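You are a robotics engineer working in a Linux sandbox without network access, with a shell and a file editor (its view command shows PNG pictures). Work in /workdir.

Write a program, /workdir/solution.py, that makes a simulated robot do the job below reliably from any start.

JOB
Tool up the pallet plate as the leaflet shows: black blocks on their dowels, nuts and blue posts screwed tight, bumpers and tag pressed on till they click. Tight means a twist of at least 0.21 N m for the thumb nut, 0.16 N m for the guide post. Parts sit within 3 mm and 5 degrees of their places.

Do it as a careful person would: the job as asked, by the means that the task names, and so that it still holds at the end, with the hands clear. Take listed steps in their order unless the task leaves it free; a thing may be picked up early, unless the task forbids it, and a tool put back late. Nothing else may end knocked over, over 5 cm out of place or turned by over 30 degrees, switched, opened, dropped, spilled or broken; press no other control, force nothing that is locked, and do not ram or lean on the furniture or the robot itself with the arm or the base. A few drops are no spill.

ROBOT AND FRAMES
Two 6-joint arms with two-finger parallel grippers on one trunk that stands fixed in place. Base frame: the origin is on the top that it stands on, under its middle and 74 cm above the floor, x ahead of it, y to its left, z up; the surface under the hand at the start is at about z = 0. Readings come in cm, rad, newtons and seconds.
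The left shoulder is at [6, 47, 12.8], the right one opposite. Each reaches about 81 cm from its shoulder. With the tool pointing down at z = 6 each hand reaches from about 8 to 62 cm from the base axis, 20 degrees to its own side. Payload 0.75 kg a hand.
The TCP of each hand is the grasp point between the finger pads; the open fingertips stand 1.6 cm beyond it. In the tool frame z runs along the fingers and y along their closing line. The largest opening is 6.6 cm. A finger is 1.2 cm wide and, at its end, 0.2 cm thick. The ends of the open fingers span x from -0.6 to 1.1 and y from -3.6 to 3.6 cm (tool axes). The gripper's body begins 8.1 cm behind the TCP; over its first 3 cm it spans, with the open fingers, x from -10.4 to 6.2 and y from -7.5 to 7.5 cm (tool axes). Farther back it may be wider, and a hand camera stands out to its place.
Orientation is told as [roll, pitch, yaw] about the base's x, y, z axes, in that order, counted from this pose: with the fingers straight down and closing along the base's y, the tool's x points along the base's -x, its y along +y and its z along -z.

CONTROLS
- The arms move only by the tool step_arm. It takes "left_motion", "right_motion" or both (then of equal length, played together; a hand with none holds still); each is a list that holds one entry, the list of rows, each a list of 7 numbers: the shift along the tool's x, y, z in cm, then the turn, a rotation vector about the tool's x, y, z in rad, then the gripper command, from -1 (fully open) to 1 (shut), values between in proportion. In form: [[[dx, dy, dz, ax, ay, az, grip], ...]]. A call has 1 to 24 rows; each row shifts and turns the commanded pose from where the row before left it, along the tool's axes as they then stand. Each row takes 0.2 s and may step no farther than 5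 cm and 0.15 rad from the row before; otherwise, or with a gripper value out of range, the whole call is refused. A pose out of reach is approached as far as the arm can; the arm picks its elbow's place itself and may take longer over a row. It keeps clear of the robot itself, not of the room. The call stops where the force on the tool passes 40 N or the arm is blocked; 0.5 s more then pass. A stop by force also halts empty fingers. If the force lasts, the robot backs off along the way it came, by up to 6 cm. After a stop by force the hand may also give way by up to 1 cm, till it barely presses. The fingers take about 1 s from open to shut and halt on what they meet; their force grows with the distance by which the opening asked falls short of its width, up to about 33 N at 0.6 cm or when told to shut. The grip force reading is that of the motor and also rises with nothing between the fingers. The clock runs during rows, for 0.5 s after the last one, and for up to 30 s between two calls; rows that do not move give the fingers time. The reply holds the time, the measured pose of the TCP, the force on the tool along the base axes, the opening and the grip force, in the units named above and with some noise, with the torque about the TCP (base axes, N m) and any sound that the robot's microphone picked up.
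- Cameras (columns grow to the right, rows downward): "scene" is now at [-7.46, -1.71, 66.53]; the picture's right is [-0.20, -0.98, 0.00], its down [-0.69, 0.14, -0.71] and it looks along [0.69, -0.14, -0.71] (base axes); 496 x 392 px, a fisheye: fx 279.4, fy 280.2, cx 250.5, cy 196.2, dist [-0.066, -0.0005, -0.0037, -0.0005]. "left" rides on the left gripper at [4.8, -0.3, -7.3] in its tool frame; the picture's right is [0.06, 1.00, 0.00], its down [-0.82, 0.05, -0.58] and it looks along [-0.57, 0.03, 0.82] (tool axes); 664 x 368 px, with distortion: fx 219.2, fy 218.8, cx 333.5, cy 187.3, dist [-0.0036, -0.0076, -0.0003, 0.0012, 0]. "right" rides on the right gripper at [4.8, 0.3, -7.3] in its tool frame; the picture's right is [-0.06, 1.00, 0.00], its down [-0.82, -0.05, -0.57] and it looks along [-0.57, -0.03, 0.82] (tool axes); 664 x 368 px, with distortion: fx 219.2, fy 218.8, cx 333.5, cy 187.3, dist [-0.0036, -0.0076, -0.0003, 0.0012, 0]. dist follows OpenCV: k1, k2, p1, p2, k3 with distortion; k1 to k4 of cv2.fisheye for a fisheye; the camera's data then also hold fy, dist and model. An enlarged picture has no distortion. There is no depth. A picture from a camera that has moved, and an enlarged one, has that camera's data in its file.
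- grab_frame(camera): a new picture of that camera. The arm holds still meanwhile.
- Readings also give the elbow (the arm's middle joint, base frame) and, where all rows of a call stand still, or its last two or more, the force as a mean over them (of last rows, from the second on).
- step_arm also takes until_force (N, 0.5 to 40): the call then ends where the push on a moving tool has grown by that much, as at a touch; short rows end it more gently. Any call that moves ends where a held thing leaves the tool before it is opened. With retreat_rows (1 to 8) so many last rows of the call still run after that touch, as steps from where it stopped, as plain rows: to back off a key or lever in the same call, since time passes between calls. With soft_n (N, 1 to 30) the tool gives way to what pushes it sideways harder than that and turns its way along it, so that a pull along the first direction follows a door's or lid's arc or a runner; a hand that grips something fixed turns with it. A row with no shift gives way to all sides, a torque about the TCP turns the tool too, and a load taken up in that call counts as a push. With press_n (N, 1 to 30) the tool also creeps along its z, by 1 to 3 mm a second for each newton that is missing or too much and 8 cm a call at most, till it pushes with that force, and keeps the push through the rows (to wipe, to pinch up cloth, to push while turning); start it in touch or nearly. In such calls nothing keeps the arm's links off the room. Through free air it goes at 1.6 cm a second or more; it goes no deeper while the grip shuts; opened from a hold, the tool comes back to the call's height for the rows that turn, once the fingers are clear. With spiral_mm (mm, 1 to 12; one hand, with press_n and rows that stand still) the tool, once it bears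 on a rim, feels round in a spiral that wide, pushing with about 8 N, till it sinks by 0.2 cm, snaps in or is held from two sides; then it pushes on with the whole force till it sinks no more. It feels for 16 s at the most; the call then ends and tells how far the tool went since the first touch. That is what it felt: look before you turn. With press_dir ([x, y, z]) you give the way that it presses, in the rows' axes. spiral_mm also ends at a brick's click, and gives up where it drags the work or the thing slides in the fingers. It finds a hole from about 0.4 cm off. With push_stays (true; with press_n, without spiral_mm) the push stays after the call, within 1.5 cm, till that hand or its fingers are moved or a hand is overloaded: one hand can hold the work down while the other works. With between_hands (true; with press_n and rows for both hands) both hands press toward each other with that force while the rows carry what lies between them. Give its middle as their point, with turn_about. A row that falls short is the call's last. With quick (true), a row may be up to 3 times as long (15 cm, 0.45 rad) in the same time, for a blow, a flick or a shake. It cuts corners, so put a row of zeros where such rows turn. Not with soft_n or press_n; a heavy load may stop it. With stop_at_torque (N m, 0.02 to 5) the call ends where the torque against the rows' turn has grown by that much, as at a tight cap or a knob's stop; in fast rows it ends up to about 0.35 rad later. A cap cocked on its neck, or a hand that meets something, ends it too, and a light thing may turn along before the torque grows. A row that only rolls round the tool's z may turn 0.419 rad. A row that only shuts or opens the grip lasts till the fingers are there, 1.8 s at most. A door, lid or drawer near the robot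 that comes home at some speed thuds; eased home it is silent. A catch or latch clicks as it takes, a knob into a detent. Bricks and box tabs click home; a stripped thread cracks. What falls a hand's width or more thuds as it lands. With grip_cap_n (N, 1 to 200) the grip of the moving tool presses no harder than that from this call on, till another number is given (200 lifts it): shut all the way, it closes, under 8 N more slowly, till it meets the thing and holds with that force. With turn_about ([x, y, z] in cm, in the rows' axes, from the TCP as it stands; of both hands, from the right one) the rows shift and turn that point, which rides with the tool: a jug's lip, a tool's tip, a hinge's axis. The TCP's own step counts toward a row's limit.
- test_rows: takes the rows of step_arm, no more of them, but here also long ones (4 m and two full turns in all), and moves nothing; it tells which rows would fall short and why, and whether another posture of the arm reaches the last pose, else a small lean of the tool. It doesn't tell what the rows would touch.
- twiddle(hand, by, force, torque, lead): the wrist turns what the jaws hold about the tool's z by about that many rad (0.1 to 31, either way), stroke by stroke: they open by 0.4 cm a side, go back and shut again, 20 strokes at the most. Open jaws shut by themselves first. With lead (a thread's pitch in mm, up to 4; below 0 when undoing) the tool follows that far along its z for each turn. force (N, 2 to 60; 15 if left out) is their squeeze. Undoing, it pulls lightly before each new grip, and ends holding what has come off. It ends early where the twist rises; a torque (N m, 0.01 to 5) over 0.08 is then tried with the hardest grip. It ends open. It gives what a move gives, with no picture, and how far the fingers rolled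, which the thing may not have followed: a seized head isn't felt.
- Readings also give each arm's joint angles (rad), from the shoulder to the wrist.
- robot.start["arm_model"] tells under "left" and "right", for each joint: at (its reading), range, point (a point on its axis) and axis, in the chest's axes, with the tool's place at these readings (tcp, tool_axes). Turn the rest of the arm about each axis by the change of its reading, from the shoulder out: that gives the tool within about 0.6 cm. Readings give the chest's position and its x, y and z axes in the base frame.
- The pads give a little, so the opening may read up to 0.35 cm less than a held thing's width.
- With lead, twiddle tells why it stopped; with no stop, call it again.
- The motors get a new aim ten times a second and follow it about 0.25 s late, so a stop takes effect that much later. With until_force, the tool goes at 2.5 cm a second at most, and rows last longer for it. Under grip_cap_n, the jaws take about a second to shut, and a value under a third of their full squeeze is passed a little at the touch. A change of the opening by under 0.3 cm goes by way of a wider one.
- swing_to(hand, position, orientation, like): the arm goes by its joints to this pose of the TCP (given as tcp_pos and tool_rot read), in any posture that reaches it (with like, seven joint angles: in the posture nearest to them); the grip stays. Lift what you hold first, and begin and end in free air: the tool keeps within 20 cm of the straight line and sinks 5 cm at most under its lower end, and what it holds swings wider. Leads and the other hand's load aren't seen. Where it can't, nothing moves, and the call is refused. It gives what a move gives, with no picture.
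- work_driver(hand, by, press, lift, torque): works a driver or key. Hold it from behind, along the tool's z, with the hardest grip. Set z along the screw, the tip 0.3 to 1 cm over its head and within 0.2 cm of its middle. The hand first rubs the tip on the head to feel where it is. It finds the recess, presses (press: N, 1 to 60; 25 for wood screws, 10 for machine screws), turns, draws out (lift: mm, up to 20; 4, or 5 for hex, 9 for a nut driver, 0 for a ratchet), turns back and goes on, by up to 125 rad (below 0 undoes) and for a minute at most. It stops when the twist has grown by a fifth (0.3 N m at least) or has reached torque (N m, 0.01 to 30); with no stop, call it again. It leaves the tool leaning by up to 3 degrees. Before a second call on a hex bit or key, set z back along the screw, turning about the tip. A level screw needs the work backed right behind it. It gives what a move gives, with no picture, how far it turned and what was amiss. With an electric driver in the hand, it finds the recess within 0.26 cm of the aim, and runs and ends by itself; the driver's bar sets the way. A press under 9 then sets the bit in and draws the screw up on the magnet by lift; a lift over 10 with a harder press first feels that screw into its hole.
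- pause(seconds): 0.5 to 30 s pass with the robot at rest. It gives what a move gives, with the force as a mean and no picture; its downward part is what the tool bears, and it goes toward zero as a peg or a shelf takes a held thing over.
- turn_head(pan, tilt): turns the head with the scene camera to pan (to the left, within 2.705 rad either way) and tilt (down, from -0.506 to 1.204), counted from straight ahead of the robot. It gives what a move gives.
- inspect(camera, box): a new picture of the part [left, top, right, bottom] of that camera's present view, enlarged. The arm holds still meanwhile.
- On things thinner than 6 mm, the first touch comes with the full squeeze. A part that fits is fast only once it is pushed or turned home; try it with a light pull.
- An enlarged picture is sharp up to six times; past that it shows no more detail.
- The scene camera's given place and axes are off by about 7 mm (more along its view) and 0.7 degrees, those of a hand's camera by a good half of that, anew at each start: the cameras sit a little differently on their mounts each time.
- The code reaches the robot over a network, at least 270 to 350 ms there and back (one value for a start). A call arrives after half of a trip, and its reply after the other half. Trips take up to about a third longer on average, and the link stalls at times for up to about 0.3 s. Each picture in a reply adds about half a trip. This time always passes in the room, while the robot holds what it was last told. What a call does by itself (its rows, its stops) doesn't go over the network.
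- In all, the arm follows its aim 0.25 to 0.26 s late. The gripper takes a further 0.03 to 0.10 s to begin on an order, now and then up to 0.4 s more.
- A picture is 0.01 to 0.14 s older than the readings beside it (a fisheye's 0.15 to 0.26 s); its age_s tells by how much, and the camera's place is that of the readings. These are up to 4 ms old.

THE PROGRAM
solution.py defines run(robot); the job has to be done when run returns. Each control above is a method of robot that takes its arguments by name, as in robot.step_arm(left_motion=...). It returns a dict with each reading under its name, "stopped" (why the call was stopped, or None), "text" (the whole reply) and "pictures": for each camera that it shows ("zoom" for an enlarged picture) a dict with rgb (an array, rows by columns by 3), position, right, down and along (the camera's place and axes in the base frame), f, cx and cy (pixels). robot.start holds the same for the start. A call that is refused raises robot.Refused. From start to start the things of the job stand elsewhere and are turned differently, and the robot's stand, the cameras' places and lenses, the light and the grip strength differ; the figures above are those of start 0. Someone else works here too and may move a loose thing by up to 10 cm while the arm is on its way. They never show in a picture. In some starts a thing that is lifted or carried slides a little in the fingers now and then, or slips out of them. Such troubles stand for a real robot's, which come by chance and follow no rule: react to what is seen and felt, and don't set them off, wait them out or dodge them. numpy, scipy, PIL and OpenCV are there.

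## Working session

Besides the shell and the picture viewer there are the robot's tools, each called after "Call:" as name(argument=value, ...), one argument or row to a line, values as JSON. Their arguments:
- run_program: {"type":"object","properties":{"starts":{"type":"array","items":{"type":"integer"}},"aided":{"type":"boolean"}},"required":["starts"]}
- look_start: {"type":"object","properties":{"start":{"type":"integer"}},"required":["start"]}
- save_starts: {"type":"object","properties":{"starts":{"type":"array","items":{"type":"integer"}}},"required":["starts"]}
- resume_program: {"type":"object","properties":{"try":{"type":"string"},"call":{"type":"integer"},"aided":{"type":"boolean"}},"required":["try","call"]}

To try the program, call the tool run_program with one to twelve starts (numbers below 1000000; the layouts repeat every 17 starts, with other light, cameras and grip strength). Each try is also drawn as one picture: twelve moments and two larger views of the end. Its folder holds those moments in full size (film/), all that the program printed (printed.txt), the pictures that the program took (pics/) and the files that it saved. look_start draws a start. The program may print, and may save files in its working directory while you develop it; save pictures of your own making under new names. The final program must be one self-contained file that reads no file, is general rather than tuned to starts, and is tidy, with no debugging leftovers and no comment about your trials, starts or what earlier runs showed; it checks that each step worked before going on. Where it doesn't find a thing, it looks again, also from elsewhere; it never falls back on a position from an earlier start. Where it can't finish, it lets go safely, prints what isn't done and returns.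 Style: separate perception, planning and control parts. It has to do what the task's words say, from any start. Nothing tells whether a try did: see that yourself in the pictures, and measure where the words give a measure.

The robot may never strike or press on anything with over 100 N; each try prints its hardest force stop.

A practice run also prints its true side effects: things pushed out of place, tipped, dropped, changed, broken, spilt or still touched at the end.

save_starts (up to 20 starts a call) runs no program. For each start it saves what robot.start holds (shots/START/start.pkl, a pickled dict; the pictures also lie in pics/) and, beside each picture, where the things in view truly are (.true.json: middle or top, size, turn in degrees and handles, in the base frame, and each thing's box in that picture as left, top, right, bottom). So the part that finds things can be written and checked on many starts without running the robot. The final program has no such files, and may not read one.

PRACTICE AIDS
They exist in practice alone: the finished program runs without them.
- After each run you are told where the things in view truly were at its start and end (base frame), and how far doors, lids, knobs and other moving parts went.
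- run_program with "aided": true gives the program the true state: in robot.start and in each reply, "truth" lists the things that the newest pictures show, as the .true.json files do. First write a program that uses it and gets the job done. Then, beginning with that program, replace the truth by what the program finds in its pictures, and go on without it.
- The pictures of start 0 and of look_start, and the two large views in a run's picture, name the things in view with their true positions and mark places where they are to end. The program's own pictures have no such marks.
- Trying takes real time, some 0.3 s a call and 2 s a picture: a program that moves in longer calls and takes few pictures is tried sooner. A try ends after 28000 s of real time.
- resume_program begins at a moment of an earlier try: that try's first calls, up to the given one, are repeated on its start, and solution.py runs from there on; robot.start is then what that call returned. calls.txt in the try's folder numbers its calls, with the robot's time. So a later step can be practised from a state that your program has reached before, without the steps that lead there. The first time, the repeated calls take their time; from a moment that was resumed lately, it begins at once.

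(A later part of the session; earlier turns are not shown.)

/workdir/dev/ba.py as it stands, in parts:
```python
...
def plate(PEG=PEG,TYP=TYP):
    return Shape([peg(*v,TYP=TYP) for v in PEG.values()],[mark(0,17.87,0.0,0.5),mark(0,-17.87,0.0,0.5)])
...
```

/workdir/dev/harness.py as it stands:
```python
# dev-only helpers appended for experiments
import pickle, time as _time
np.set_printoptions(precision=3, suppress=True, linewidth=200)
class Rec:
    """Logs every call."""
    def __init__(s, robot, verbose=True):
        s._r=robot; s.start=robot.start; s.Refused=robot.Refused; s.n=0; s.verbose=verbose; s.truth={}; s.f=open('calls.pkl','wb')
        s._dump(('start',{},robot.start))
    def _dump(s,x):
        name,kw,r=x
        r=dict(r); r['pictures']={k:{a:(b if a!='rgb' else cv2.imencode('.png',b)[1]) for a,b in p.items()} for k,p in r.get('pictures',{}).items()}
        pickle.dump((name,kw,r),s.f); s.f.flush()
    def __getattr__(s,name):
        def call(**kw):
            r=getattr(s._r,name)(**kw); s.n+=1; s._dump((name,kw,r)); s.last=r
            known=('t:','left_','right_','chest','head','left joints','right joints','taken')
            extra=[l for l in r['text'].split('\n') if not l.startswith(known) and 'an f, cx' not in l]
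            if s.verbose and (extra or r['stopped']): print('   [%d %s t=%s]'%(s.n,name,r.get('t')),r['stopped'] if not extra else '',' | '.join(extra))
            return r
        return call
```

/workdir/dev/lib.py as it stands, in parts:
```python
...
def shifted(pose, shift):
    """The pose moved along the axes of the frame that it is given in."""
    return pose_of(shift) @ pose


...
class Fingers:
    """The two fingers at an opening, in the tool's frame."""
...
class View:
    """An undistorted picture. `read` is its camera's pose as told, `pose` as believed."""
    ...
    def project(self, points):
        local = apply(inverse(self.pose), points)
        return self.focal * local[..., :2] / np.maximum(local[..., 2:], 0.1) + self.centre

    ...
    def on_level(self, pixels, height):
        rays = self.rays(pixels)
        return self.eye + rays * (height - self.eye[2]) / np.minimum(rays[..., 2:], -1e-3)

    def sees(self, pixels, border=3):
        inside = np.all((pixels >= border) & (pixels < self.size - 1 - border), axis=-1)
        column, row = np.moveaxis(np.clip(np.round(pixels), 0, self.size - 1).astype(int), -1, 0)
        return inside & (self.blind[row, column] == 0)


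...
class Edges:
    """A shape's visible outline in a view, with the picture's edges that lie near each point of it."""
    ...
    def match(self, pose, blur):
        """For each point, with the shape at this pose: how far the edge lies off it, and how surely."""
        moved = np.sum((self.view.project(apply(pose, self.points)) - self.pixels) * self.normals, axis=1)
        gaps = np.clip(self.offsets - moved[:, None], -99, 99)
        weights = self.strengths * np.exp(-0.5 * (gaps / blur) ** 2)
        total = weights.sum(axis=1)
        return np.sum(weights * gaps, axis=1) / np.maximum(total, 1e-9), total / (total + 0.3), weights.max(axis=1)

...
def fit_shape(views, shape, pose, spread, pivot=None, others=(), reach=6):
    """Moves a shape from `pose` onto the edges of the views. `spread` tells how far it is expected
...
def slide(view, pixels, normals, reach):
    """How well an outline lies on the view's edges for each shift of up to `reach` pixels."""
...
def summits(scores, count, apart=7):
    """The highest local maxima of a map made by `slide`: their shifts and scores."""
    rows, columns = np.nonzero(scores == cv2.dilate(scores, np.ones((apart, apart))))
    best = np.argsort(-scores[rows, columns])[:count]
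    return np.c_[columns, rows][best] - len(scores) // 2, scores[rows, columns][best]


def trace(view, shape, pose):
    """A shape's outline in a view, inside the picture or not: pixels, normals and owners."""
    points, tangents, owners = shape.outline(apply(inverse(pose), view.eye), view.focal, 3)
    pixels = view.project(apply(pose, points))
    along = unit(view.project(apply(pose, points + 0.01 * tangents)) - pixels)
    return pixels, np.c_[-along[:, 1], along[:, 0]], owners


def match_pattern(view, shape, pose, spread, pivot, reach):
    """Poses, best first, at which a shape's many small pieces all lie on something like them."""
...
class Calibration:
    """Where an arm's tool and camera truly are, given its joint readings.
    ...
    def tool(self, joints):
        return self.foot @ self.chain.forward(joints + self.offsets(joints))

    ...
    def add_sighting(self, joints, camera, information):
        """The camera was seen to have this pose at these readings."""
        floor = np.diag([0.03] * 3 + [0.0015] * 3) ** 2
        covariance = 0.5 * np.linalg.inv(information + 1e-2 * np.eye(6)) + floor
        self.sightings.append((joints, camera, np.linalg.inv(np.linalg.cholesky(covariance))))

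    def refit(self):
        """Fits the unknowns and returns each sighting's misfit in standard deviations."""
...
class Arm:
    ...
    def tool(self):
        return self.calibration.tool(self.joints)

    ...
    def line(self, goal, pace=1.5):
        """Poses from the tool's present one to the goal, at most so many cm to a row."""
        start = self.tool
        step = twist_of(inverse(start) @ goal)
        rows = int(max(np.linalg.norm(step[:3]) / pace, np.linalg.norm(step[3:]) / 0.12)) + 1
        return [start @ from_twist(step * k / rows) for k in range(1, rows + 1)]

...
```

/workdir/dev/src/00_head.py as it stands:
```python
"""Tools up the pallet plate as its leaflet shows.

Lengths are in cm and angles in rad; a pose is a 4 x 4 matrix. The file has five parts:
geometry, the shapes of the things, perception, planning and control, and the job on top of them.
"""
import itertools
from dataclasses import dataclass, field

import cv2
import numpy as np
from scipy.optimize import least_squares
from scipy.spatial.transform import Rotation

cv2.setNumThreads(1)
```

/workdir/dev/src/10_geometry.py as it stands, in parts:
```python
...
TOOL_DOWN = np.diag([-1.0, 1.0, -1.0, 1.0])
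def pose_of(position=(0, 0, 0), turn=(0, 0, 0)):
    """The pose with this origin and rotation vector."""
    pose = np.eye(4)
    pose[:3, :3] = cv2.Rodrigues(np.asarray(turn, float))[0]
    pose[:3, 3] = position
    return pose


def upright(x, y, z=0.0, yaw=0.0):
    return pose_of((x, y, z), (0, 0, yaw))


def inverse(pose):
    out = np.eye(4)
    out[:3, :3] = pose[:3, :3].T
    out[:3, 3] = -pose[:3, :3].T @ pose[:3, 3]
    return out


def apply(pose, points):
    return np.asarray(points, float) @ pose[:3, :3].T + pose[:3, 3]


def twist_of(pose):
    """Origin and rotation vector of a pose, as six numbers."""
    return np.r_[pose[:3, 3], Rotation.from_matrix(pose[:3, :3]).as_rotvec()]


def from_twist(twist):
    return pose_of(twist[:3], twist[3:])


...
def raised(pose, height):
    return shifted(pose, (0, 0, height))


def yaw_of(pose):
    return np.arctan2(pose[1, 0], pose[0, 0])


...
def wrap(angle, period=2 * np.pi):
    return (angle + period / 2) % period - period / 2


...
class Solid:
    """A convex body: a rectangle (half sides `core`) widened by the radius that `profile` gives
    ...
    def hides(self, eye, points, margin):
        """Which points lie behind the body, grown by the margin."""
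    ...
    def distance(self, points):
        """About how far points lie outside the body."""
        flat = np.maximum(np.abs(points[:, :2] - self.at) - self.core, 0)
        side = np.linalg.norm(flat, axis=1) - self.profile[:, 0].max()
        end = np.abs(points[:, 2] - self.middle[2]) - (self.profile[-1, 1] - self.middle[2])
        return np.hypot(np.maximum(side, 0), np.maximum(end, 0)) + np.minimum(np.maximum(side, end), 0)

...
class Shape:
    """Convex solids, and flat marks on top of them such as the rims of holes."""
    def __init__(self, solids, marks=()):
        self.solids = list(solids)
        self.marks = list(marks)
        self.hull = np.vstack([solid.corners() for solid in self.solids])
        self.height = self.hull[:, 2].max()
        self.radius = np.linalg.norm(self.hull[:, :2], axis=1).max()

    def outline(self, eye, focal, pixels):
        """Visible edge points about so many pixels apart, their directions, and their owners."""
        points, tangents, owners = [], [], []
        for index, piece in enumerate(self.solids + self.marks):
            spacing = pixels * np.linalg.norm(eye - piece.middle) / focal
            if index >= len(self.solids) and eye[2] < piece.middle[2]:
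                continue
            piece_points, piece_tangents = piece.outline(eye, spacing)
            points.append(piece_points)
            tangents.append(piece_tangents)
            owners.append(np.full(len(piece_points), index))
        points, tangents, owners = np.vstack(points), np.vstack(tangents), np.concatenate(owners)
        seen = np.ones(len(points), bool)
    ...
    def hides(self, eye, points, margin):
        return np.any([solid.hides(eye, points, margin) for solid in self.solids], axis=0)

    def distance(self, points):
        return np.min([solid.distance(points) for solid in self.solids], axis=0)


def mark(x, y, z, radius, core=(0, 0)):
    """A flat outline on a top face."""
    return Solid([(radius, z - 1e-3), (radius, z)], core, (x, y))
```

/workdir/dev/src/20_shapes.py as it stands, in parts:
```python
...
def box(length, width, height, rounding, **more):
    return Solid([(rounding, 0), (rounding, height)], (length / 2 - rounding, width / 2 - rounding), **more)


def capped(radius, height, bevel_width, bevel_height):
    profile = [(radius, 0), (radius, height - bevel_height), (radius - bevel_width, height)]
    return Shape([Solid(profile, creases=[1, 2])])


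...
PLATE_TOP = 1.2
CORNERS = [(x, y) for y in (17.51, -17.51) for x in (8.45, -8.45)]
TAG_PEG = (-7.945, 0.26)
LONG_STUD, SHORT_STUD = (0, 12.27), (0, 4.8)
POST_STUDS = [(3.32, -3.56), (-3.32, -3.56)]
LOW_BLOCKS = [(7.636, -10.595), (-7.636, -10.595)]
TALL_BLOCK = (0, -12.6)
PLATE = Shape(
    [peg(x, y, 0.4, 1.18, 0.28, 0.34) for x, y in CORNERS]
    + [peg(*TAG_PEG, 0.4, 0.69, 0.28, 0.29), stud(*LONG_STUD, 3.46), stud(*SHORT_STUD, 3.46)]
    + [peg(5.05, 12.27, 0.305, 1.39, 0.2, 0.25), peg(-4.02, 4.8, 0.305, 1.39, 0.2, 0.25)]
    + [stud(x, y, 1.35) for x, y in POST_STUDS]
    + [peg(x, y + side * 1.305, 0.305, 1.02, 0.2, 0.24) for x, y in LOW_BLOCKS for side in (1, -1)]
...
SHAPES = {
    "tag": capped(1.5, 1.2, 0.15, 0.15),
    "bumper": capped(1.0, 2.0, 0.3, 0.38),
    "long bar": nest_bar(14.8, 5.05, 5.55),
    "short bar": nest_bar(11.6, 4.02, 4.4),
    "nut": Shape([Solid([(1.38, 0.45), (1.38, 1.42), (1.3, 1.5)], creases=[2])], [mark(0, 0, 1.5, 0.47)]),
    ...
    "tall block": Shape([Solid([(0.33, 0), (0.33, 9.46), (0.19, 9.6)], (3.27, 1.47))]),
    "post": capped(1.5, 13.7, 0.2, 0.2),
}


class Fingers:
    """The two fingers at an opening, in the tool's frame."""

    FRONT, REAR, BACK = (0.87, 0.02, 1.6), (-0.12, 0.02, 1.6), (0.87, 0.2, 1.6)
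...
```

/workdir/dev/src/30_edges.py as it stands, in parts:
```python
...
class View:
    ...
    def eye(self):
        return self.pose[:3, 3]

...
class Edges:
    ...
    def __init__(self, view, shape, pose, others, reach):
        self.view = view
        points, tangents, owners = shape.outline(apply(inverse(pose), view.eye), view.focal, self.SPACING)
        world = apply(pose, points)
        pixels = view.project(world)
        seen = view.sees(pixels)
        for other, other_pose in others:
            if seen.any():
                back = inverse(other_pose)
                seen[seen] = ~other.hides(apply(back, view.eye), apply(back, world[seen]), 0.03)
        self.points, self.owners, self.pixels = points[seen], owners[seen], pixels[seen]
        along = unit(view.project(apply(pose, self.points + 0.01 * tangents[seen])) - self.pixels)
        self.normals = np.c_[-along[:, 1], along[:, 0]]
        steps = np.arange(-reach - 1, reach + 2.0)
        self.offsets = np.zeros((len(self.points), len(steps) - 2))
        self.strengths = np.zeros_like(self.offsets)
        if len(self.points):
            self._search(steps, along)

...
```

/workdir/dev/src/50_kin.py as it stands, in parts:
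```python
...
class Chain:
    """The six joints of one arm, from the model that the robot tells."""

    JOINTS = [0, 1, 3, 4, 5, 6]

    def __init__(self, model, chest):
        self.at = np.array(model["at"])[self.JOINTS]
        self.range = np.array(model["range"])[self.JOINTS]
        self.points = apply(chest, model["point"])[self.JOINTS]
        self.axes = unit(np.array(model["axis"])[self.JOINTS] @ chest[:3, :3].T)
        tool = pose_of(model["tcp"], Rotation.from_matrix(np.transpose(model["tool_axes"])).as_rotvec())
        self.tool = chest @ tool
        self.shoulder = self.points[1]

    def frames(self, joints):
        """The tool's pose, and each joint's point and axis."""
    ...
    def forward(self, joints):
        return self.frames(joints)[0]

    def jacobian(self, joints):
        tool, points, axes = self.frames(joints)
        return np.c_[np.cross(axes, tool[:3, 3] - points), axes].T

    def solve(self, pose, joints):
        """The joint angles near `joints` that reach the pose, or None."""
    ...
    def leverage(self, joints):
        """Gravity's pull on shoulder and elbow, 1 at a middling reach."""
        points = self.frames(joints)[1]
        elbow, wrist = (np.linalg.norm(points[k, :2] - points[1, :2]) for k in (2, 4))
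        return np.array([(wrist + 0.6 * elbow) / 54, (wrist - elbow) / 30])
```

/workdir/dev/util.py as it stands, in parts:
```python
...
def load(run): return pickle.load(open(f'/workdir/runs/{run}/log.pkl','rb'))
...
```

View /workdir/runs/010_start1/film.png

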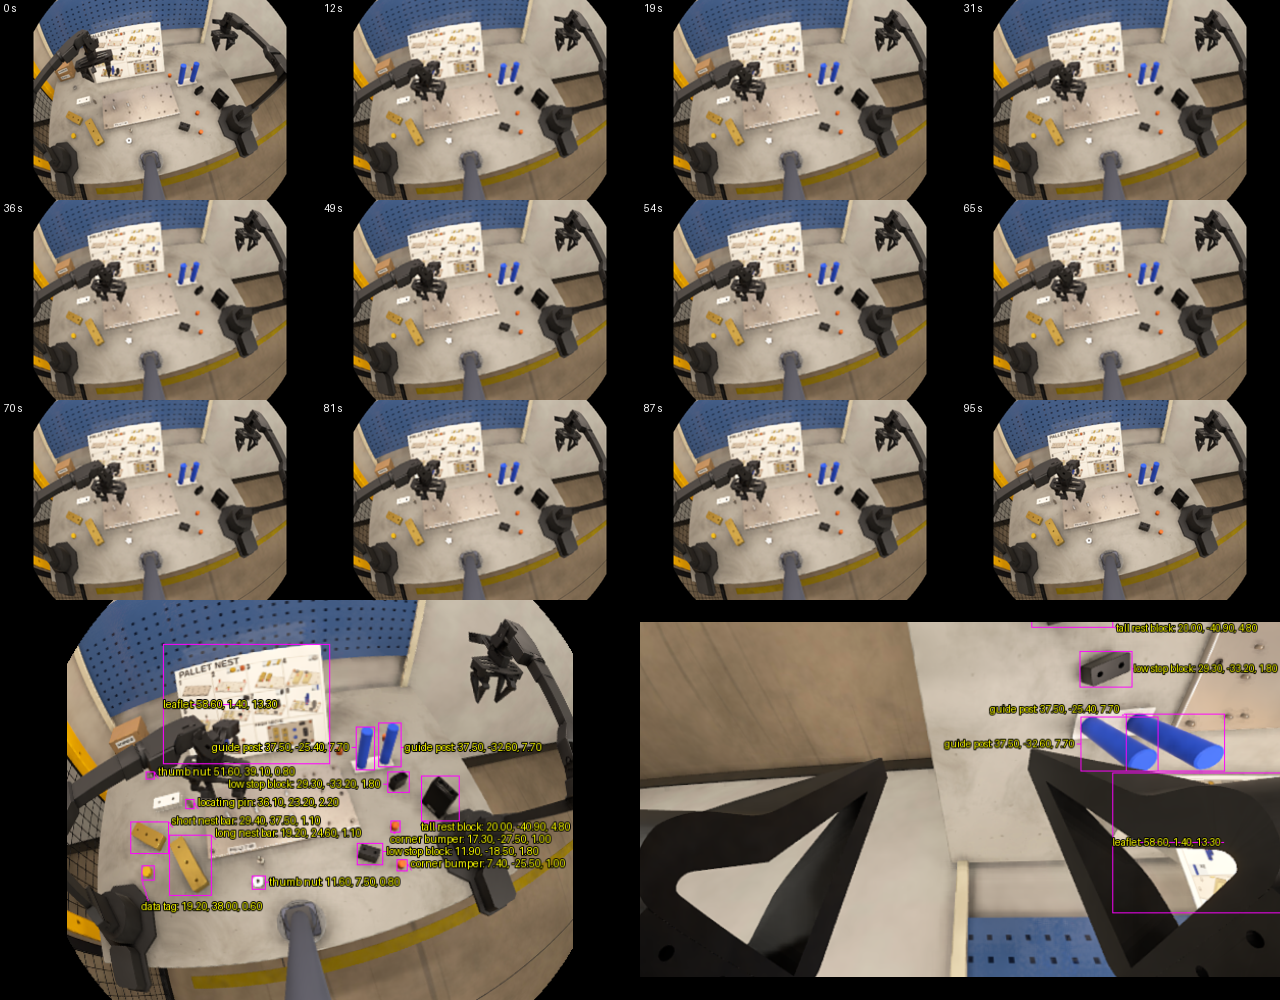

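```bash
cd /workdir/dev; python3 - <<'EOF'
s=open('src/10_geometry.py').read()
s=s.replace('''        self.radius = np.linalg.norm(self.hull[:, :2], axis=1).max()

    def outline(self, eye, focal, pixels):
        """Visible edge''','''        self.radius = np.linalg.norm(self.hull[:, :2], axis=1).max()

    @cached_property
    def cloud(self):
        """Points all over the surface."""
        spacing = max(0.7, self.radius / 12)
        axes = [np.linspace(low, high, int((high - low) / spacing) + 2)
                for low, high in zip(self.hull.min(axis=0), self.hull.max(axis=0))]
        grid = np.stack(np.meshgrid(*axes), axis=-1).reshape(-1, 3)
        depth = self.distance(grid)
        return np.vstack([self.hull, grid[(depth < 0.05) & (depth > -spacing)]])

    def outline(self, eye, focal, pixels):
        """Visible edge''')
s=s.replace('''def mark(x, y, z, radius''','''class Group:
    """Shapes that stand fixed to one another, each with its pose."""

    def __init__(self, members):
        self.members = members

    def outline(self, eye, focal, pixels):
        points, tangents, owners = [], [], []
        for index, (shape, pose) in enumerate(self.members):
            own_points, own_tangents, _ = shape.outline(apply(inverse(pose), eye), focal, pixels)
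            own_points = apply(pose, own_points)
            seen = ~hidden(eye, own_points, self.members[:index] + self.members[index + 1:])
            points.append(own_points[seen])
            tangents.append(own_tangents[seen] @ pose[:3, :3].T)
            owners.append(np.full(seen.sum(), index))
        return np.vstack(points), np.vstack(tangents), np.concatenate(owners)


def hidden(eye, points, shapes):
    """Which points lie behind any of these shapes, each given with its pose."""
    covered = np.zeros(len(points), bool)
    for shape, pose in shapes:
        back = inverse(pose)
        covered |= shape.hides(apply(back, eye), apply(back, points), 0.03)
    return covered


def mark(x, y, z, radius''')
open('src/10_geometry.py','w').write(s)
s=open('src/00_head.py').read()
s=s.replace("from dataclasses import dataclass, field\n","from dataclasses import dataclass, field\nfrom functools import cached_property\n")
open('src/00_head.py','w').write(s)
s=open('src/30_edges.py').read()
s=s.replace('''        for other, other_pose in others:
            if seen.any():
                back = inverse(other_pose)
                seen[seen] = ~other.hides(apply(back, view.eye), apply(back, world[seen]), 0.03)
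''','''        seen[seen] = ~hidden(view.eye, world[seen], others)
''')
open('src/30_edges.py','w').write(s)
EOF
cat > src/25_world.py <<'EOF'


@dataclass(frozen=True)
class Handling:
    """How a kind of part is held and fastened."""
    width: float            # between the fingers
    hold: float             # height of the TCP above the part's foot
    aside: float            # of the part's axis along the tool's x, where the pads have their middle
    period: float           # the turn after which the part fits again; 0 if it is round
    entry: float            # height above its seat at which it meets its peg or hole
    fastening: str = "set"  # or "click" or "screw"
    tight: float = 0.0      # the twist that the job asks for, in N m


HANDLING = {
    "tag": Handling(3.0, 1.87, 0.3, 0, 0.69, "click"),
    "bumper": Handling(2.0, 2.05, 0.3, 0, 1.18, "click"),
    "long bar": Handling(4.4, 2.1, 0.2, 2 * np.pi, 3.46),
    "short bar": Handling(4.4, 2.1, 0.2, 2 * np.pi, 3.46),
    "nut": Handling(2.8, 1.95, 0.05, 0, 1.26, "screw", 0.21),
    "pin": Handling(1.5, 3.2, 0.3, 0, 1.4),
    "low block": Handling(2.4, 3.0, 0.2, np.pi, 1.02),
    "tall block": Handling(3.6, 8.6, 0.0, np.pi, 1.02),
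    "post": Handling(3.0, 12.5, 0.0, 0, 1.35, "screw", 0.16),
}

# The leaflet's steps in their order: each part's seat in the plate's frame.
STEPS = (
    [("tag", upright(*TAG_PEG))]
    + [("bumper", upright(*corner)) for corner in CORNERS]
    + [("long bar", upright(*LONG_STUD)), ("short bar", upright(*SHORT_STUD, yaw=np.pi))]
    + [("nut", upright(*LONG_STUD, 2.2)), ("nut", upright(*SHORT_STUD, 2.2))]
    + [("pin", upright(-5.55, LONG_STUD[1], 0.8)), ("pin", upright(4.4, SHORT_STUD[1], 0.8))]
    + [("low block", upright(*place, yaw=np.pi / 2)) for place in LOW_BLOCKS]
    + [("tall block", upright(*TALL_BLOCK))]
    + [("post", upright(*place)) for place in POST_STUDS])


@dataclass(eq=False)
class Thing:
    kind: str
    pose: np.ndarray
    mounted: bool = False

    @property
    def shape(self):
        return SHAPES[self.kind]

    @property
    def handling(self):
        return HANDLING[self.kind]

    @property
    def place(self):
        return self.pose[:3, 3]


class World:
    """What is known of the bench: the plate's pose, the parts, and the things to stay clear of."""

    def __init__(self):
        self.plate = None
        self.parts = []
        self.fixtures = []

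    def others(self, part=None, within=25):
        """Shapes and poses of the parts that may hide some of this one."""
        return [(other.shape, other.pose) for other in self.parts
                if other is not part and (part is None or np.linalg.norm(other.place - part.place) < within)]

    def assembly(self):
        """The plate with all that is mounted on it, in the plate's frame."""
        return Group([(PLATE, np.eye(4))]
                     + [(part.shape, inverse(self.plate) @ part.pose) for part in self.parts if part.mounted])

    def obstacles(self, without=None):
        return np.vstack([apply(thing.pose, thing.shape.cloud)
                          for thing in self.parts + self.fixtures if thing is not without])
EOF
python3 - <<'EOF'
s=open('src/20_shapes.py').read()
s=s.replace('''    "post": capped(1.5, 13.7, 0.2, 0.2),
''','''    "post": capped(1.5, 13.7, 0.2, 0.2),
    "plate": Shape([box(20, 38, PLATE_TOP, 0.3)] + [
        Solid(piece.profile + (0, PLATE_TOP), at=piece.at) for piece in PLATE.solids]),
    "leaflet": Shape([Solid([(0.1, 0), (0.1, 26.5)], (9.6, 21))]),
    "arm foot": Shape([Solid([(6.5, 0), (6.5, 17)])]),
    "head pole": Shape([Solid([(5.5, 0), (5.5, 2)]), Solid([(3, 0), (3, 45)])]),
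''')
open('src/20_shapes.py','w').write(s)
EOF
cat > src/55_plan.py <<'EOF'


# ======================================================================================
# Planning: grips and ways that keep clear of everything
# ======================================================================================

OPEN = 6.6

# Boxes in the tool's frame, as (x, y, z) from and to. A finger's y counts from its pad.
FINGER_BOXES = np.array([[(-0.4, 0, 0.6), (1.1, 0.6, 1.6)], [(-0.7, 0, -0.5), (1.3, 1.05, 0.6)],
                         [(-1.2, 0, -2.0), (1.7, 1.7, -0.5)], [(-1.7, 0, -3.5), (2.1, 2.4, -2.0)],
                         [(-2.5, 0, -8.1), (2.9, 2.7, -3.5)]])
BODY_BOXES = np.array([[(-3.6, -7.5, -14), (3.6, 7.5, -8.1)], [(-10.4, -3.2, -16), (0, 3.2, -8.1)],
                       [(3, -1.8, -14), (6.6, 1.8, -5.8)], [(-4.5, -4.5, -28), (4.5, 4.5, -8.1)]])
BODY_BOUND = np.array([[(-10.4, -7.5, -16), (6.6, 7.5, -8.1)]])


def gripper_boxes(opening):
    left = FINGER_BOXES + (0, opening / 2, 0)
    return np.concatenate([left, np.sort(left * (1, -1, 1), axis=1), BODY_BOXES])


def gap(points, pose, boxes):
    """How near the points come to boxes that have this pose; below zero where they enter one."""
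    local = apply(inverse(pose), points)
    local = local[np.all((local > boxes[:, 0].min(axis=0) - 4) & (local < boxes[:, 1].max(axis=0) + 4), axis=1)]
    outside = np.maximum(boxes[:, 0] - local[:, None], local[:, None] - boxes[:, 1])
    distances = np.linalg.norm(np.maximum(outside, 0), axis=2) + np.minimum(outside.max(axis=2), 0)
    return distances.min(initial=4.0)


class Planner:
    """Plans for one arm among given obstacles."""

    MARGIN = 1.8

    def __init__(self, calibration, obstacles):
        self.calibration = calibration
        self.obstacles = obstacles

    def posture(self, tool):
        """The joint angles, elbow up and well inside their ranges, that reach a pose; or None."""
        chain = self.calibration.chain
        out = tool[:2, 3] - chain.shoulder[:2]
        bearing = np.arctan2(out[1], out[0])
        roll = wrap(yaw_of(tool @ TOOL_DOWN) - bearing)
        joints = self.calibration.joints(tool, np.array([bearing, 0.3, 1.5, 0, 1.3, -roll]) * chain.handedness)
        if joints is None or np.any(joints < chain.range[:, 0] + 0.1) or np.any(joints > chain.range[:, 1] - 0.1):
            return None
        return joints if joints[2] > chain.STRAIGHTEST else None

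    def room(self, tool, opening, rise=0.0):
        """The gripper's least clearance at a pose and on its way up from there; a little more
        where the whole outline of its body is clear too."""
        boxes = gripper_boxes(opening)
        least = min(gap(self.obstacles, raised(tool, height), boxes) for height in np.arange(0, rise + 0.1, 2.0))
        return min(least, 2.0) + 0.15 * np.clip(gap(self.obstacles, tool, BODY_BOUND), -2, 1) * (least > 0.5)

    def free_height(self, tool, opening, load):
        """How far a tool has to be raised to pass safely with its load, a shape and its pose."""
        boxes = gripper_boxes(opening)
        for height in np.arange(0, 30):
            pose = raised(tool, height)
            clear = gap(self.obstacles, pose, boxes) > self.MARGIN and apply(pose, (0, 0, 1.6))[2] > 1.2
            if clear and load is not None:
                shape, grasp = load
                bounds = np.array([[shape.hull.min(axis=0), shape.hull.max(axis=0)]])
                clear = gap(self.obstacles, pose @ grasp, bounds) > self.MARGIN - 0.5
            if clear:
                break
        return height

    def way(self, start, goal, opening, load=None):
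        """Tool poses from one posture to another, lifted over what lies between."""
        ends = [self.calibration.tool(joints) for joints in (start, goal)]
        count = int(max(np.linalg.norm(ends[1][:2, 3] - ends[0][:2, 3]) / 1.8, np.abs(goal - start).max() / 0.12)) + 2
        poses = [self.calibration.tool(joints) for joints in np.linspace(start, goal, count)]
        poses = [raised(pose, level - pose[2, 3])
                 for pose, level in zip(poses, np.linspace(ends[0][2, 3], ends[1][2, 3], count))]
        levels = np.array([pose[2, 3] + self.free_height(pose, opening, load) for pose in poses])
        apart = np.abs(np.arange(count) - np.arange(count)[:, None])
        levels = np.max(levels - 1.2 * np.maximum(apart - 1, 0), axis=1)
        return [ends[0]] + [raised(pose, level - pose[2, 3]) for pose, level in zip(poses, levels)] + [ends[1]]


def paced(poses, pace):
    """Poses along a way, one to a row: at most `pace` cm apart, and gentler at both ends."""
    steps = [twist_of(inverse(first) @ second) for first, second in zip(poses, poses[1:])]
    marks = np.cumsum([0] + [max(np.linalg.norm(step[:3]) / pace, np.linalg.norm(step[3:]) / 0.125, 1e-6)
                             for step in steps])
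    rows = int(marks[-1] + 0.9) + 2
    speeds = np.minimum(np.minimum(np.arange(rows) + 1, rows - np.arange(rows)) / 3, 1)
    reached = np.interp(np.cumsum(speeds) / speeds.sum() * marks[-1], marks, np.arange(len(marks)))
    legs = np.minimum(reached.astype(int), len(steps) - 1)
    return [poses[leg] @ from_twist(steps[leg] * (where - leg)) for leg, where in zip(legs, reached)]


def grip_of(handling, yaw, lean=0.0):
    """The tool's pose in the frame of a part that it holds, turned and leaning about its closing line."""
    about_pads = pose_of((-handling.aside, 0, 0.8)) @ pose_of(turn=(0, lean, 0)) @ pose_of((0, 0, -0.8))
    return upright(0, 0, handling.hold, yaw) @ TOOL_DOWN @ about_pads


def turns(period, count=24):
    """The turns about its axis that leave a part as good as it was."""
    return np.arange(0, 2 * np.pi - 1e-6, period or 2 * np.pi / count)
EOF
python3 - <<'EOF'
import pickle,numpy as np
st=pickle.load(open('/workdir/shots/0/start.pkl','rb'))
for h in('left','right'):
    m=st['arm_model'][h]; print(np.round(m['range'],2).tolist()); print(np.round(m['axis'],2).tolist()); print(np.round(m['point'],1).tolist(),m['at'])
EOF
python3 - <<'EOF'
import json
for t in json.load(open('/workdir/shots/1/pics/000_scene.true.json'))[-3:]: print(t)
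EOF
```

```text
[[-3.05, 3.05], [-1.82, 1.22], [0.0, 0.0], [0.03, 3.11], [-3.05, 3.05], [-1.83, 2.2], [-3.05, 3.05]]
[[0.0, 0.0, -1.0], [0.81, 0.59, 0.0], [0.0, 0.0, 0.0], [0.81, 0.59, 0.0], [-0.57, 0.79, -0.21], [0.81, 0.59, -0.0], [0.01, -0.02, 1.0]]
[[6.0, 47.0, -4.8], [6.0, 47.0, 0.0], [6.0, 47.0, 0.0], [17.5, 31.1, 23.5], [29.0, 15.2, 27.6], [34.7, 7.3, 29.6], [34.6, 7.5, 19.2]] [0.94405, 0.50056, 0.0, 0.86341, 0.00035, 1.80118, 0.93672]
[[-3.05, 3.05], [-1.82, 1.22], [0.0, 0.0], [0.03, 3.11], [-3.05, 3.05], [-1.83, 2.2], [-3.05, 3.05]]
[[0.0, 0.0, 1.0], [-0.0, 1.0, 0.0], [0.0, 0.0, 0.0], [-0.0, 1.0, 0.0], [1.0, 0.0, -0.04], [-0.0, 1.0, -0.0], [-0.02, -0.0, -1.0]]
[[6.0, -47.0, -4.8], [6.0, -47.0, 0.0], [6.0, -47.0, 0.0], [9.9, -47.0, 30.3], [29.9, -46.9, 29.5], [39.9, -46.9, 29.1], [39.7, -46.9, 18.6]] [0.00401, -0.06702, 0.0, 1.67831, -0.00192, 1.55282, 0.00436]Traceback (most recent call last):
  File "<stdin>", line 2, in <module>
KeyError: slice(-3, None, None)
```

```bash
cd /workdir/dev; python3 - <<'EOF'
s=open('src/50_kin.py').read()
s=s.replace('''    JOINTS = [0, 1, 3, 4, 5, 6]
''','''    JOINTS = [0, 1, 3, 4, 5, 6]
    STRAIGHTEST = 0.5
''')
s=s.replace('''        self.shoulder = self.points[1]
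''','''        self.shoulder = self.points[1]
        self.handedness = np.where([1, 0, 0, 1, 0, 1], np.sign(self.axes[0, 2]), 1)
''')
open('src/50_kin.py','w').write(s)
EOF
cat > src/70_arm.py <<'EOF'


# ======================================================================================
# Control: one arm
# ======================================================================================

class Setback(Exception):
    """A step did not work out; it may be tried anew."""


def read_tool(reply, hand):
    turn = Rotation.from_euler("xyz", reply[hand + "_tool_rot"]).as_rotvec()
    return pose_of(reply[hand + "_tcp_pos"], turn) @ TOOL_DOWN


def zoom_box(pixels, size, least):
    """The part of a picture that holds these pixels and is at least so wide."""
    low, high = pixels.min(axis=0), pixels.max(axis=0)
    half = np.minimum(np.maximum((high - low) / 2, least / 2 * size / size[0]), size / 2)
    middle = np.clip((low + high) / 2, half, size - half)
    return [int(round(value)) for value in (*(middle - half), *(middle + half))]


class Arm:
    """Moves a tool to true poses. A joint sags and sticks short of its aim, so each aim is set
    beyond the goal by the joint's friction band and against its sag. What error is left is
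    trimmed out from the readings."""

    BAND = np.array([4.5, 10.0, 8.0, 1.5, 1.5, 5.0]) * 1e-3
    SAG = np.array([0.017, 0.009])

    def __init__(self, robot, hand):
        self.robot, self.hand = robot, hand
        start = robot.start
        chest = pose_of(start["chest position"])
        chest[:3, :3] = Rotation.from_matrix(np.transpose(start["chest axes"])).as_matrix()
        self.chain = Chain(start["arm_model"][hand], chest)
        self.side = np.sign(self.chain.shoulder[1])
        self.lens = View(start["pictures"][hand])
        self.calibration = Calibration(self.chain, inverse(read_tool(start, hand)) @ self.lens.read)
        self.grip = -1.0
        self.reply = self.joints = None
        self.aim = self.goal = self.heading = self.trim = None
        self.note(start)
        self.lose_aim()

    @property
    def tool(self):
        return self.calibration.tool(self.joints)

    @property
    def opening(self):
        return self.reply[self.hand + "_width"]

    def note(self, reply):
        self.reply = reply
        told = np.array(reply[self.hand + "_joint angles"])[Chain.JOINTS]
        solved = self.chain.solve(read_tool(reply, self.hand), told)
        self.joints = told if solved is None else solved
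        return reply

    def command(self, goal):
        sag = np.r_[0, self.SAG * self.chain.leverage(goal), 0, 0, 0]
        return self.chain.forward(goal - sag + self.BAND * self.heading + self.trim)

    def lose_aim(self):
        """After a call that moved the aim by itself, it can only be guessed."""
        self.goal, self.heading, self.trim = self.joints, np.zeros(6), np.zeros(6)
        self.aim, self.anchored = self.command(self.goal), False

    def swing(self, goal):
        """Goes through free air by the joints, which also tells the aim anew."""
        self.heading, self.trim = np.clip((goal - self.joints) / 0.01, -1, 1), np.zeros(6)
        aim = self.command(goal)
        turn = Rotation.from_matrix((aim @ TOOL_DOWN)[:3, :3]).as_euler("xyz")
        self.note(self.robot.swing_to(hand=self.hand, position=aim[:3, 3].tolist(), orientation=turn.tolist(),
                                      like=np.insert(goal, 2, 0).tolist()))
        self.aim, self.goal, self.anchored = aim, goal, True

    def send(self, aims, **options):
        """Runs one row for each aim, in as many calls as it takes, till one is stopped."""
        rows = []
        for aim in aims:
            step = twist_of(inverse(self.aim) @ aim)
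            pieces = int(max(np.linalg.norm(step[:3]) / 4.9, np.linalg.norm(step[3:]) / 0.148)) + 1
            for between in [self.aim @ from_twist(step * k / pieces) for k in range(1, pieces + 1)]:
                rows.append([*twist_of(inverse(self.aim) @ between).tolist(), self.grip])
                self.aim = between
        for first in range(0, len(rows), 24):
            reply = self.note(self.robot.step_arm(**{self.hand + "_motion": [rows[first:first + 24]]}, **options))
            if reply["stopped"] or "press_n" in options:
                self.lose_aim()
                break
        return self.reply

    def follow(self, path, **options):
        """Moves the tool through these true poses, one to a row."""
        goals = [self.goal]
        for pose in path:
            goals.append(self.calibration.joints(pose, goals[-1]))
            if goals[-1] is None:
                raise Setback("a pose is out of reach")
        aims = []
        for goal in goals[1:]:
            self.heading = np.clip(self.heading + (goal - self.goal) / 1.5e-3, -1, 1)
            self.goal = goal
            aims.append(self.command(goal))
        return self.send(aims, **options)

    def go(self, *poses, pace=1.5):
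        """Moves through free air, straight from pose to pose."""
        reply = self.follow(paced([self.calibration.tool(self.goal), *poses], pace))
        if reply["stopped"]:
            raise Setback("the arm was stopped: " + reply["stopped"])

    def miss(self, point):
        """How far a point that rides with the tool is from where it should be."""
        return apply(self.tool, point) - apply(self.calibration.tool(self.goal), point)

    def correct(self, point, gain=1.0, height=True):
        """Has the next aims make up for the present miss: sideways with the wrist, which hardly
        sticks, and in height with the whole arm."""
        miss = gain * self.miss(point)
        rates = self.chain.jacobian(self.joints)
        sweep = rates[:3] + np.cross(rates[3:].T, self.tool[:3, :3] @ point).T
        wrist = sweep[:2, 3:5]
        self.trim[3:5] -= np.linalg.solve(wrist.T @ wrist + 4 * np.eye(2), wrist.T @ miss[:2])
        if height:
            self.trim -= np.linalg.lstsq(rates, np.r_[0, 0, miss[2], 0, 0, 0], rcond=None)[0]

    def settle(self, goal, point, within=0.06):
        """Comes down to a pose and trims it till a point of the tool is as near as wanted."""
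        self.go(raised(goal, 0.5), pace=1.2)
        self.correct(point)
        self.follow([raised(goal, 0.25), goal])
        for _ in range(4):
            print('      settle', self.miss(point) * 10)
            if np.linalg.norm(self.miss(point)[:2]) < within:
                break
            self.correct(point, 0.8, height=False)
            self.follow([goal])

    def set_opening(self, opening, **options):
        self.grip = float(np.clip(1 - 2 * opening / OPEN, -1, 1))
        return self.send([self.aim], **options)

    def look(self, box=None, points=None, least=100):
        """An enlarged picture of this part of the hand camera's view, or of these points."""
        if box is None:
            self.lens.pose = self.tool @ self.calibration.mount
            box = zoom_box(self.lens.project(points), self.lens.size, least)
        view = View(self.robot.inspect(camera=self.hand, box=box)["pictures"]["zoom"])
        joints = self.chain.solve(view.read @ inverse(self.calibration.told_mount), self.joints)
        self.joints = self.joints if joints is None else joints
        view.pose = self.tool @ self.calibration.mount
        for piece in Fingers(self.opening).pieces():
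            outline = np.clip(view.project(apply(self.tool, piece)), -4000, 4000)
            cv2.fillConvexPoly(view.blind, cv2.convexHull(np.round(outline).astype(np.int32)), 1)
        view.blind = cv2.dilate(view.blind, np.ones((5, 5), np.uint8))
        return view
EOF
cat > src/40_find.py <<'EOF'


# ======================================================================================
# Perception: the plate, the fingers and the parts
# ======================================================================================

def merit(fit):
    return fit.score * fit.count ** 0.25


def find_plate(view, pose, spread, pivot, reach):
    fits = [fit_shape([view], PLATE, guess, spread, pivot, reach=4)
            for guess in match_pattern(view, PLATE, pose, spread, pivot, reach)]
    return max(fits, key=merit, default=None)


def find_fingers(view, opening):
    """Where the hand's camera truly sits in the tool's frame, by the fingertips that it sees."""
    fingers = Fingers(opening)
    pixels, normals, _ = trace(view, fingers, np.eye(4))
    shifts, _ = summits(slide(view, pixels, normals, int(view.focal * 0.13)), 6, apart=11)
    guesses = [pose_of(view.pose[:3, :3] @ np.r_[shift * 10 / view.focal, depth])
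               for shift in shifts for depth in (-0.4, 0.4)]
    spread = np.r_[[0.5] * 3, [1e-3] * 3]
    fit = max((fit_shape([view], fingers, guess, spread, reach=view.focal / 40) for guess in guesses),
              key=lambda fit: fit.score)
    return view.eye - fit.pose[:3, 3], fit.score


def candidates(view, shape, poses, reach, count):
    """The poses, slid level by up to `reach` cm from the given ones, that lie best on the edges."""
    found = []
    for pose in poses:
        middle = apply(pose, (0, 0, 0.7 * shape.height))
        pixels, normals, _ = trace(view, shape, pose)
        scores = slide(view, pixels, normals, int(reach * view.focal / np.linalg.norm(middle - view.eye)) + 1)
        for shift, score in zip(*summits(scores, 2)):
            found.append((score, shifted(pose, view.on_level(view.project(middle) + shift, middle[2]) - middle)))
    return [pose for _, pose in sorted(found, key=lambda entry: -entry[0])[:count]]


def find_standing(view, part, others, radius):
    """A part that stands upright within `radius` cm of where it is believed to be."""
    is_round = not part.handling.period
    steps = np.arange(-(radius // 1.5), radius // 1.5 + 1) * 1.5
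    poses = [shifted(part.pose, (x, y, 0)) @ upright(0, 0, 0, turn) for x in steps for y in steps
             for turn in ([0] if is_round else [-0.08, 0, 0.08])]
    spread = np.r_[0.5, 0.5, 0.15, 0.004, 0.004, 1e-4 if is_round else 0.08]
    fits = [fit_shape([view], part.shape, pose, spread, others=others, reach=view.focal / 60)
            for pose in candidates(view, part.shape, poses, 1.0, 4)]
    return max(fits, key=merit)


def find_held(view, part, tool, others):
    """A part between the fingers: it may have slid along the pads, or turned about their closing line."""
    pivot = tool @ pose_of((0.3, 0, 0.8))
    spread = np.r_[0.3, 0.04, 0.3, 0.008, 0.06, 0.008]
    best = fit_shape([view], part.shape, part.pose, spread, pivot, others, reach=view.focal / 50)
    return best


def find_assembly(view, world, near, others):
    """The plate as seen from the hand, fitted with most trust in the camera's pose about a place."""
    spread = np.r_[[0.2] * 3, [0.005] * 3]
    return fit_shape([view], world.assembly(), world.plate, spread, pose_of(near), others, reach=view.focal / 45)
EOF
cat > src/80_job.py <<'EOF'


def tool_at(x, y, z, yaw):
    return upright(x, y, z, yaw) @ TOOL_DOWN


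def calibrate(arm, plate):
    side = arm.side
    calibration = arm.calibration
    stations = [(-3, 9, 17, 0), (-2, 13, 17, -90), (-2, 5, 11, 50), (-1, 4, 10, -50), (-9, 17, 17, -40)]
    for number, (x, y, z, yaw) in enumerate(stations):
        goal = plate @ tool_at(x, side * y, z - PLATE_TOP, side * np.radians(yaw))
        arm.swing(calibration.joints(goal, arm.joints))
        if calibration.seat is None:
            view = arm.look([215, 85, 455, 215])
            view.pose, view.blind = calibration.mount, np.zeros_like(view.blind)
            seat, score = find_fingers(view, arm.opening)
            if score > 0.7:
                calibration.seat = seat
                calibration.refit()
            print("fingers", seat, score)
        view = arm.look([60, 0, 604, 300])
        spread = np.r_[[0.9] * 3, [0.05] * 3] * (1, 0.4, 0.25, 0.2, 0.2)[number]
        fit = find_plate(view, plate, spread, view.pose, 60 if number == 0 else 25)
        calibration.add_sighting(arm.joints, plate @ inverse(fit.pose) @ view.pose, fit.information)
        misfit = calibration.refit()
    print(arm.hand, misfit, calibration.values)


class Hand:
    """An arm at work in the world: it fetches parts and fits them."""

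    def __init__(self, arm, world):
        self.arm, self.world = arm, world
        self.part = self.grasp = None

    def planner(self, without=None):
        return Planner(self.arm.calibration, self.world.obstacles(without or self.part))

    def travel(self, goal, opening=None):
        arm, planner = self.arm, self.planner()
        posture = planner.posture(goal)
        if posture is None:
            raise Setback("a pose is out of reach")
        if not arm.anchored:
            arm.swing(arm.joints)
        load = self.part and (self.part.shape, self.grasp)
        way = planner.way(arm.goal, posture, max(arm.opening, opening or 0), load)
        if opening:
            arm.grip = 1 - 2 * opening / OPEN
        arm.trim[:] = 0
        arm.go(*way[1:], pace=3.0)

    def grips(self, part):
        """The ways to take a part, best first, each with its worth."""
        planner, handling = self.planner(part), part.handling
        opening = min(handling.width + 2.0, OPEN)
        options = []
        for yaw in turns(min(handling.period, np.pi)):
            tool = part.pose @ grip_of(handling, yaw)
            posture = planner.posture(tool)
            if posture is not None:
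                options.append((planner.room(tool, opening, 6) - 0.1 * abs(posture[5]), grip_of(handling, yaw)))
        return sorted(options, key=lambda option: -option[0])

    def seatings(self, part, grip, seat):
        planner = self.planner(part)
        options = []
        for turn in turns(part.handling.period):
            pose = seat @ upright(0, 0, 0, turn)
            tool = pose @ grip
            posture = planner.posture(raised(tool, part.handling.entry + 3))
            if posture is not None:
                facing = tool[:2, 0] @ (seat[:2, 3] - self.world.plate[:2, 3]) / 60
                options.append((planner.room(tool, part.handling.width + 1, 6) - 0.1 * abs(posture[5]) + facing, pose))
        return sorted(options, key=lambda option: -option[0])

    def take(self, part, grip):
        arm, handling = self.arm, part.handling
        hover = part.shape.height - handling.hold + 4.5
        self.travel(raised(part.pose @ grip, hover), min(handling.width + 2.0, OPEN))
        view = arm.look(points=np.vstack([apply(part.pose, part.shape.hull) + step
                                          for step in ((1.5, 1.5, 0), (-1.5, -1.5, 0), (1.5, -1.5, 0), (-1.5, 1.5, 0))]))
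        fit = find_standing(view, part, self.world.others(part), 1.5)
        show('take ' + part.kind, view, fit, part.shape, part.pose)
        if fit.score < 0.35:
            raise Setback("not found")
        part.pose = upright(*fit.pose[:3, 3], yaw_of(fit.pose))
        tool = part.pose @ grip
        arm.go(raised(tool, hover - 1.5))
        arm.settle(tool, np.array([0, 0, 0.8]), 0.07)
        arm.set_opening(0)
        print('   width', arm.opening, 'miss', arm.miss(np.zeros(3)) * 10)
        self.part, self.grasp = part, inverse(arm.tool) @ part.pose
        self.grasp[1, 3] = 0
        arm.go(raised(tool, 2.5), pace=1.0)
        self.check_hold()

    def check_hold(self):
        arm, part = self.arm, self.part
        view = arm.look(points=apply(arm.tool @ self.grasp, part.shape.hull), least=150)
        part.pose = arm.tool @ self.grasp
        fit = find_held(view, part, arm.tool, [])
        show('held ' + part.kind, view, fit, part.shape, part.pose)
        part.pose = fit.pose
        self.grasp = inverse(arm.tool) @ fit.pose
        print('   grasp', twist_of(TOOL_DOWN @ self.grasp), arm.opening)

    def line_up(self, seat):
        """Holds the part just over its peg or hole. Returns the seat as seen from there."""
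        arm, part, world = self.arm, self.part, self.world
        self.travel(raised(seat, part.handling.entry + 3.0) @ inverse(self.grasp))
        self.check_hold()
        view = arm.look([90, 0, 574, 270])
        fit = find_assembly(view, world, seat[:3, 3], [(part.shape, arm.tool @ self.grasp)])
        show('plate', view, fit, world.assembly(), world.plate, seat, [(part.shape, arm.tool @ self.grasp)])
        seat = fit.pose @ inverse(world.plate) @ seat
        seat = upright(*seat[:3, 3], yaw_of(seat))
        arm.settle(raised(seat, part.handling.entry + 0.25) @ inverse(self.grasp), self.grasp[:3, 3])
        return seat

    def offset(self, seat):
        return twist_of(pose_of(-seat[:3, 3]) @ self.arm.tool @ self.grasp @ inverse(seat) @ pose_of(seat[:3, 3]))

    def release(self):
        arm, part = self.arm, self.part
        arm.set_opening(min(part.handling.width + 1.2, OPEN))
        self.part = None
        arm.go(raised(arm.calibration.tool(arm.goal), part.shape.height - part.handling.hold + 5.0))
EOF
cat >> harness.py <<'EOF'
_n=[0]
def show(name,view,fit,shape,guess,at=None,others=()):
    _n[0]+=1
    at=guess if at is None else at
    d=twist_of(pose_of(-at[:3,3])@fit.pose@inverse(guess)@pose_of(at[:3,3]))
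    print('  #%d %s score %.2f n %d moved'%(_n[0],name,fit.score,fit.count),(d[:3]*10).round(1),np.degrees(d[3:]).round(1))
    img=np.ascontiguousarray(view.rgb[:,:,::-1]); e=Edges(view,shape,fit.pose,others,2)
    if len(e.points):
        for (x,y),s in zip(np.round(e.pixels).astype(int),e.match(fit.pose,0.8)[2]): img[y,x]=(0,255,0) if s>0.3 else (0,0,255)
    cv2.putText(img,'%d %s %.2f'%(_n[0],name,fit.score),(4,16),0,0.55,(0,255,255),1,cv2.LINE_AA)
    cv2.imwrite('fit%03d.jpg'%_n[0],img,[1,92])
KINDS={'long nest bar':'long bar','short nest bar':'short bar','locating pin':'pin','low stop block':'low block','tall rest block':'tall block','thumb nut':'nut','guide post':'post','corner bumper':'bumper','data tag':'tag'}
def truth_list(r):
    t=r.get('truth') or []
    return t['things'] if isinstance(t,dict) else t
EOF
python3 - <<'EOF'
import json
d=json.load(open('/workdir/shots/1/pics/000_scene.true.json')); print(type(d),list(d.keys()))
for k,v in d.items(): print(k,str(v)[:700])
EOF
cat parts.py | head -30
```

```text
<class 'dict'> ['time_s', 'things']
time_s 0.0
things [{'name': 'long nest bar', 'centre': [19.2, 24.6, 1.1], 'size': [4.4, 14.8, 2.2], 'yaw': -65.0, 'tilt': 0, 'foot_top_z': [0.0, 2.2], 'box': [100, 230, 141, 289]}, {'name': 'locating pin', 'centre': [36.1, 23.2, 2.2], 'size': [1.5, 1.5, 4.4], 'yaw': -65.0, 'tilt': 0, 'foot_top_z': [0.0, 4.4], 'box': [116, 195, 124, 204]}, {'name': 'low stop block', 'centre': [11.9, -18.5, 1.8], 'size': [4.8, 2.4, 3.6], 'yaw': -125.0, 'tilt': 0, 'foot_top_z': [0.0, 3.6], 'box': [284, 238, 309, 259]}, {'name': 'short nest bar', 'centre': [29.4, 37.5, 1.1], 'size': [4.4, 11.6, 2.2], 'yaw': 148.0, 'tilt': 0, 'foot_top_z': [0.0, 2.2], 'box': [62, 217, 99, 248]}, {'name': 'low stop block', 'centre': [29.3, -33.2, 1
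import sys; sys.path.insert(0,'/workdir/dev')
from util import *
from lib import *
def mk(n,p):
    if n=='corner bumper': return Shape([Solid([(1,0),(1,2-p[0]),(1-p[1],2)],creases=[1,2])])
    if n=='data tag': return Shape([Solid([(1.5,0),(1.5,1.2-p[0]),(1.5-p[1],1.2)],creases=[1,2])])
    if n=='guide post': return Shape([Solid([(1.5,0),(1.5,13.7-p[0]),(1.5-p[1],13.7)],creases=[1,2])])
    if n=='thumb nut': return Shape([Solid([(p[4],p[1]),(p[4],1.5-p[3]),(p[4]-p[0],1.5)],creases=[2])],[mark(0,0,1.5,p[2])])
    if n=='locating pin': return Shape([Solid([(p[0]-.1,0),(p[0],.2),(p[0],p[1])]),Solid([(p[6],p[1]),(p[6],p[2]-.1),(p[6]-.1,p[2])]),Solid([(p[3],p[2]),(p[3],4.4-p[4]),(p[5],4.4)])])
    if 'bar' in n:
        l=7.4 if 'long' in n else 5.8
        return Shape([Solid([(p[0],0),(p[0],2.2)],(2.2-p[0],l-p[0]),creases=[1])],[mark(0,0,2.2,p[1]),mark(0,p[2],2.2,p[3]),mark(0,-p[4],2.2,p[5])])
    if n=='low stop block': return Shape([Solid([(p[0],0),(p[0],3.6)],(2.4-p[0],1.2-p[0]))],[mark(s*p[1],0,3.6,p[2]) for s in (1,-1)])
    if n=='tall rest block': return Shape([Solid([(p[0],0),(p[0],9.6-p[1]),(p[0]-p[1],9.6)],(3.6-p[0],1.8-p[0]))],[mark(s*p[2],0,9.6,p[3]) for s in (1,-1)])
PAR={'corner bumper':[.3,.3],'data tag':[.15,.15],'guide post':[.2,.2],'thumb nut':[.08,.5,.45,.08,1.38],'locating pin':[.4,1.5,2.5,.4,.7,.17,.75],
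'long nest bar':[.5,.45,5.1,.33,5.6,.43],'short nest bar':[.5,.45,4,.33,4.4,.43],'low stop block':[.3,1.3,.33],'tall rest block':[.35,.1,1.9,.65]}
def tpose(t): return upright(t['centre'][0],t['centre'][1],t['foot_top_z'][0],np.radians(t['yaw']))
def snap(v,sh,P,reach=60):
    px,n,_=trace(v,sh,P); s,sc=summits(slide(v,px,n,reach),3)
    c=apply(P,[0,0,sh.height/2]); out=[]
    for d in s:
        dist=np.linalg.norm(c-v.eye); c2=v.eye+unit(v.rays(v.project(c)+d))*dist
        out.append(fit_shape([v],sh,shifted(P,c2-c),np.array([1,1,1,.04,.04,.1]),pivot=pose_of(c2),reach=8))
    return max(out,key=lambda f:f.score)
if __name__=='__main__':
    from ba import blind
    L=load('006_start1'); ims=[]
    for n in PAR:
        items=[(View(r['pictures']['zoom']),t[1],t[0]) for t,r in L if t[0] in('hand','zoom') and t[1]['name']==n]
        p=PAR[n]; P=[]
```

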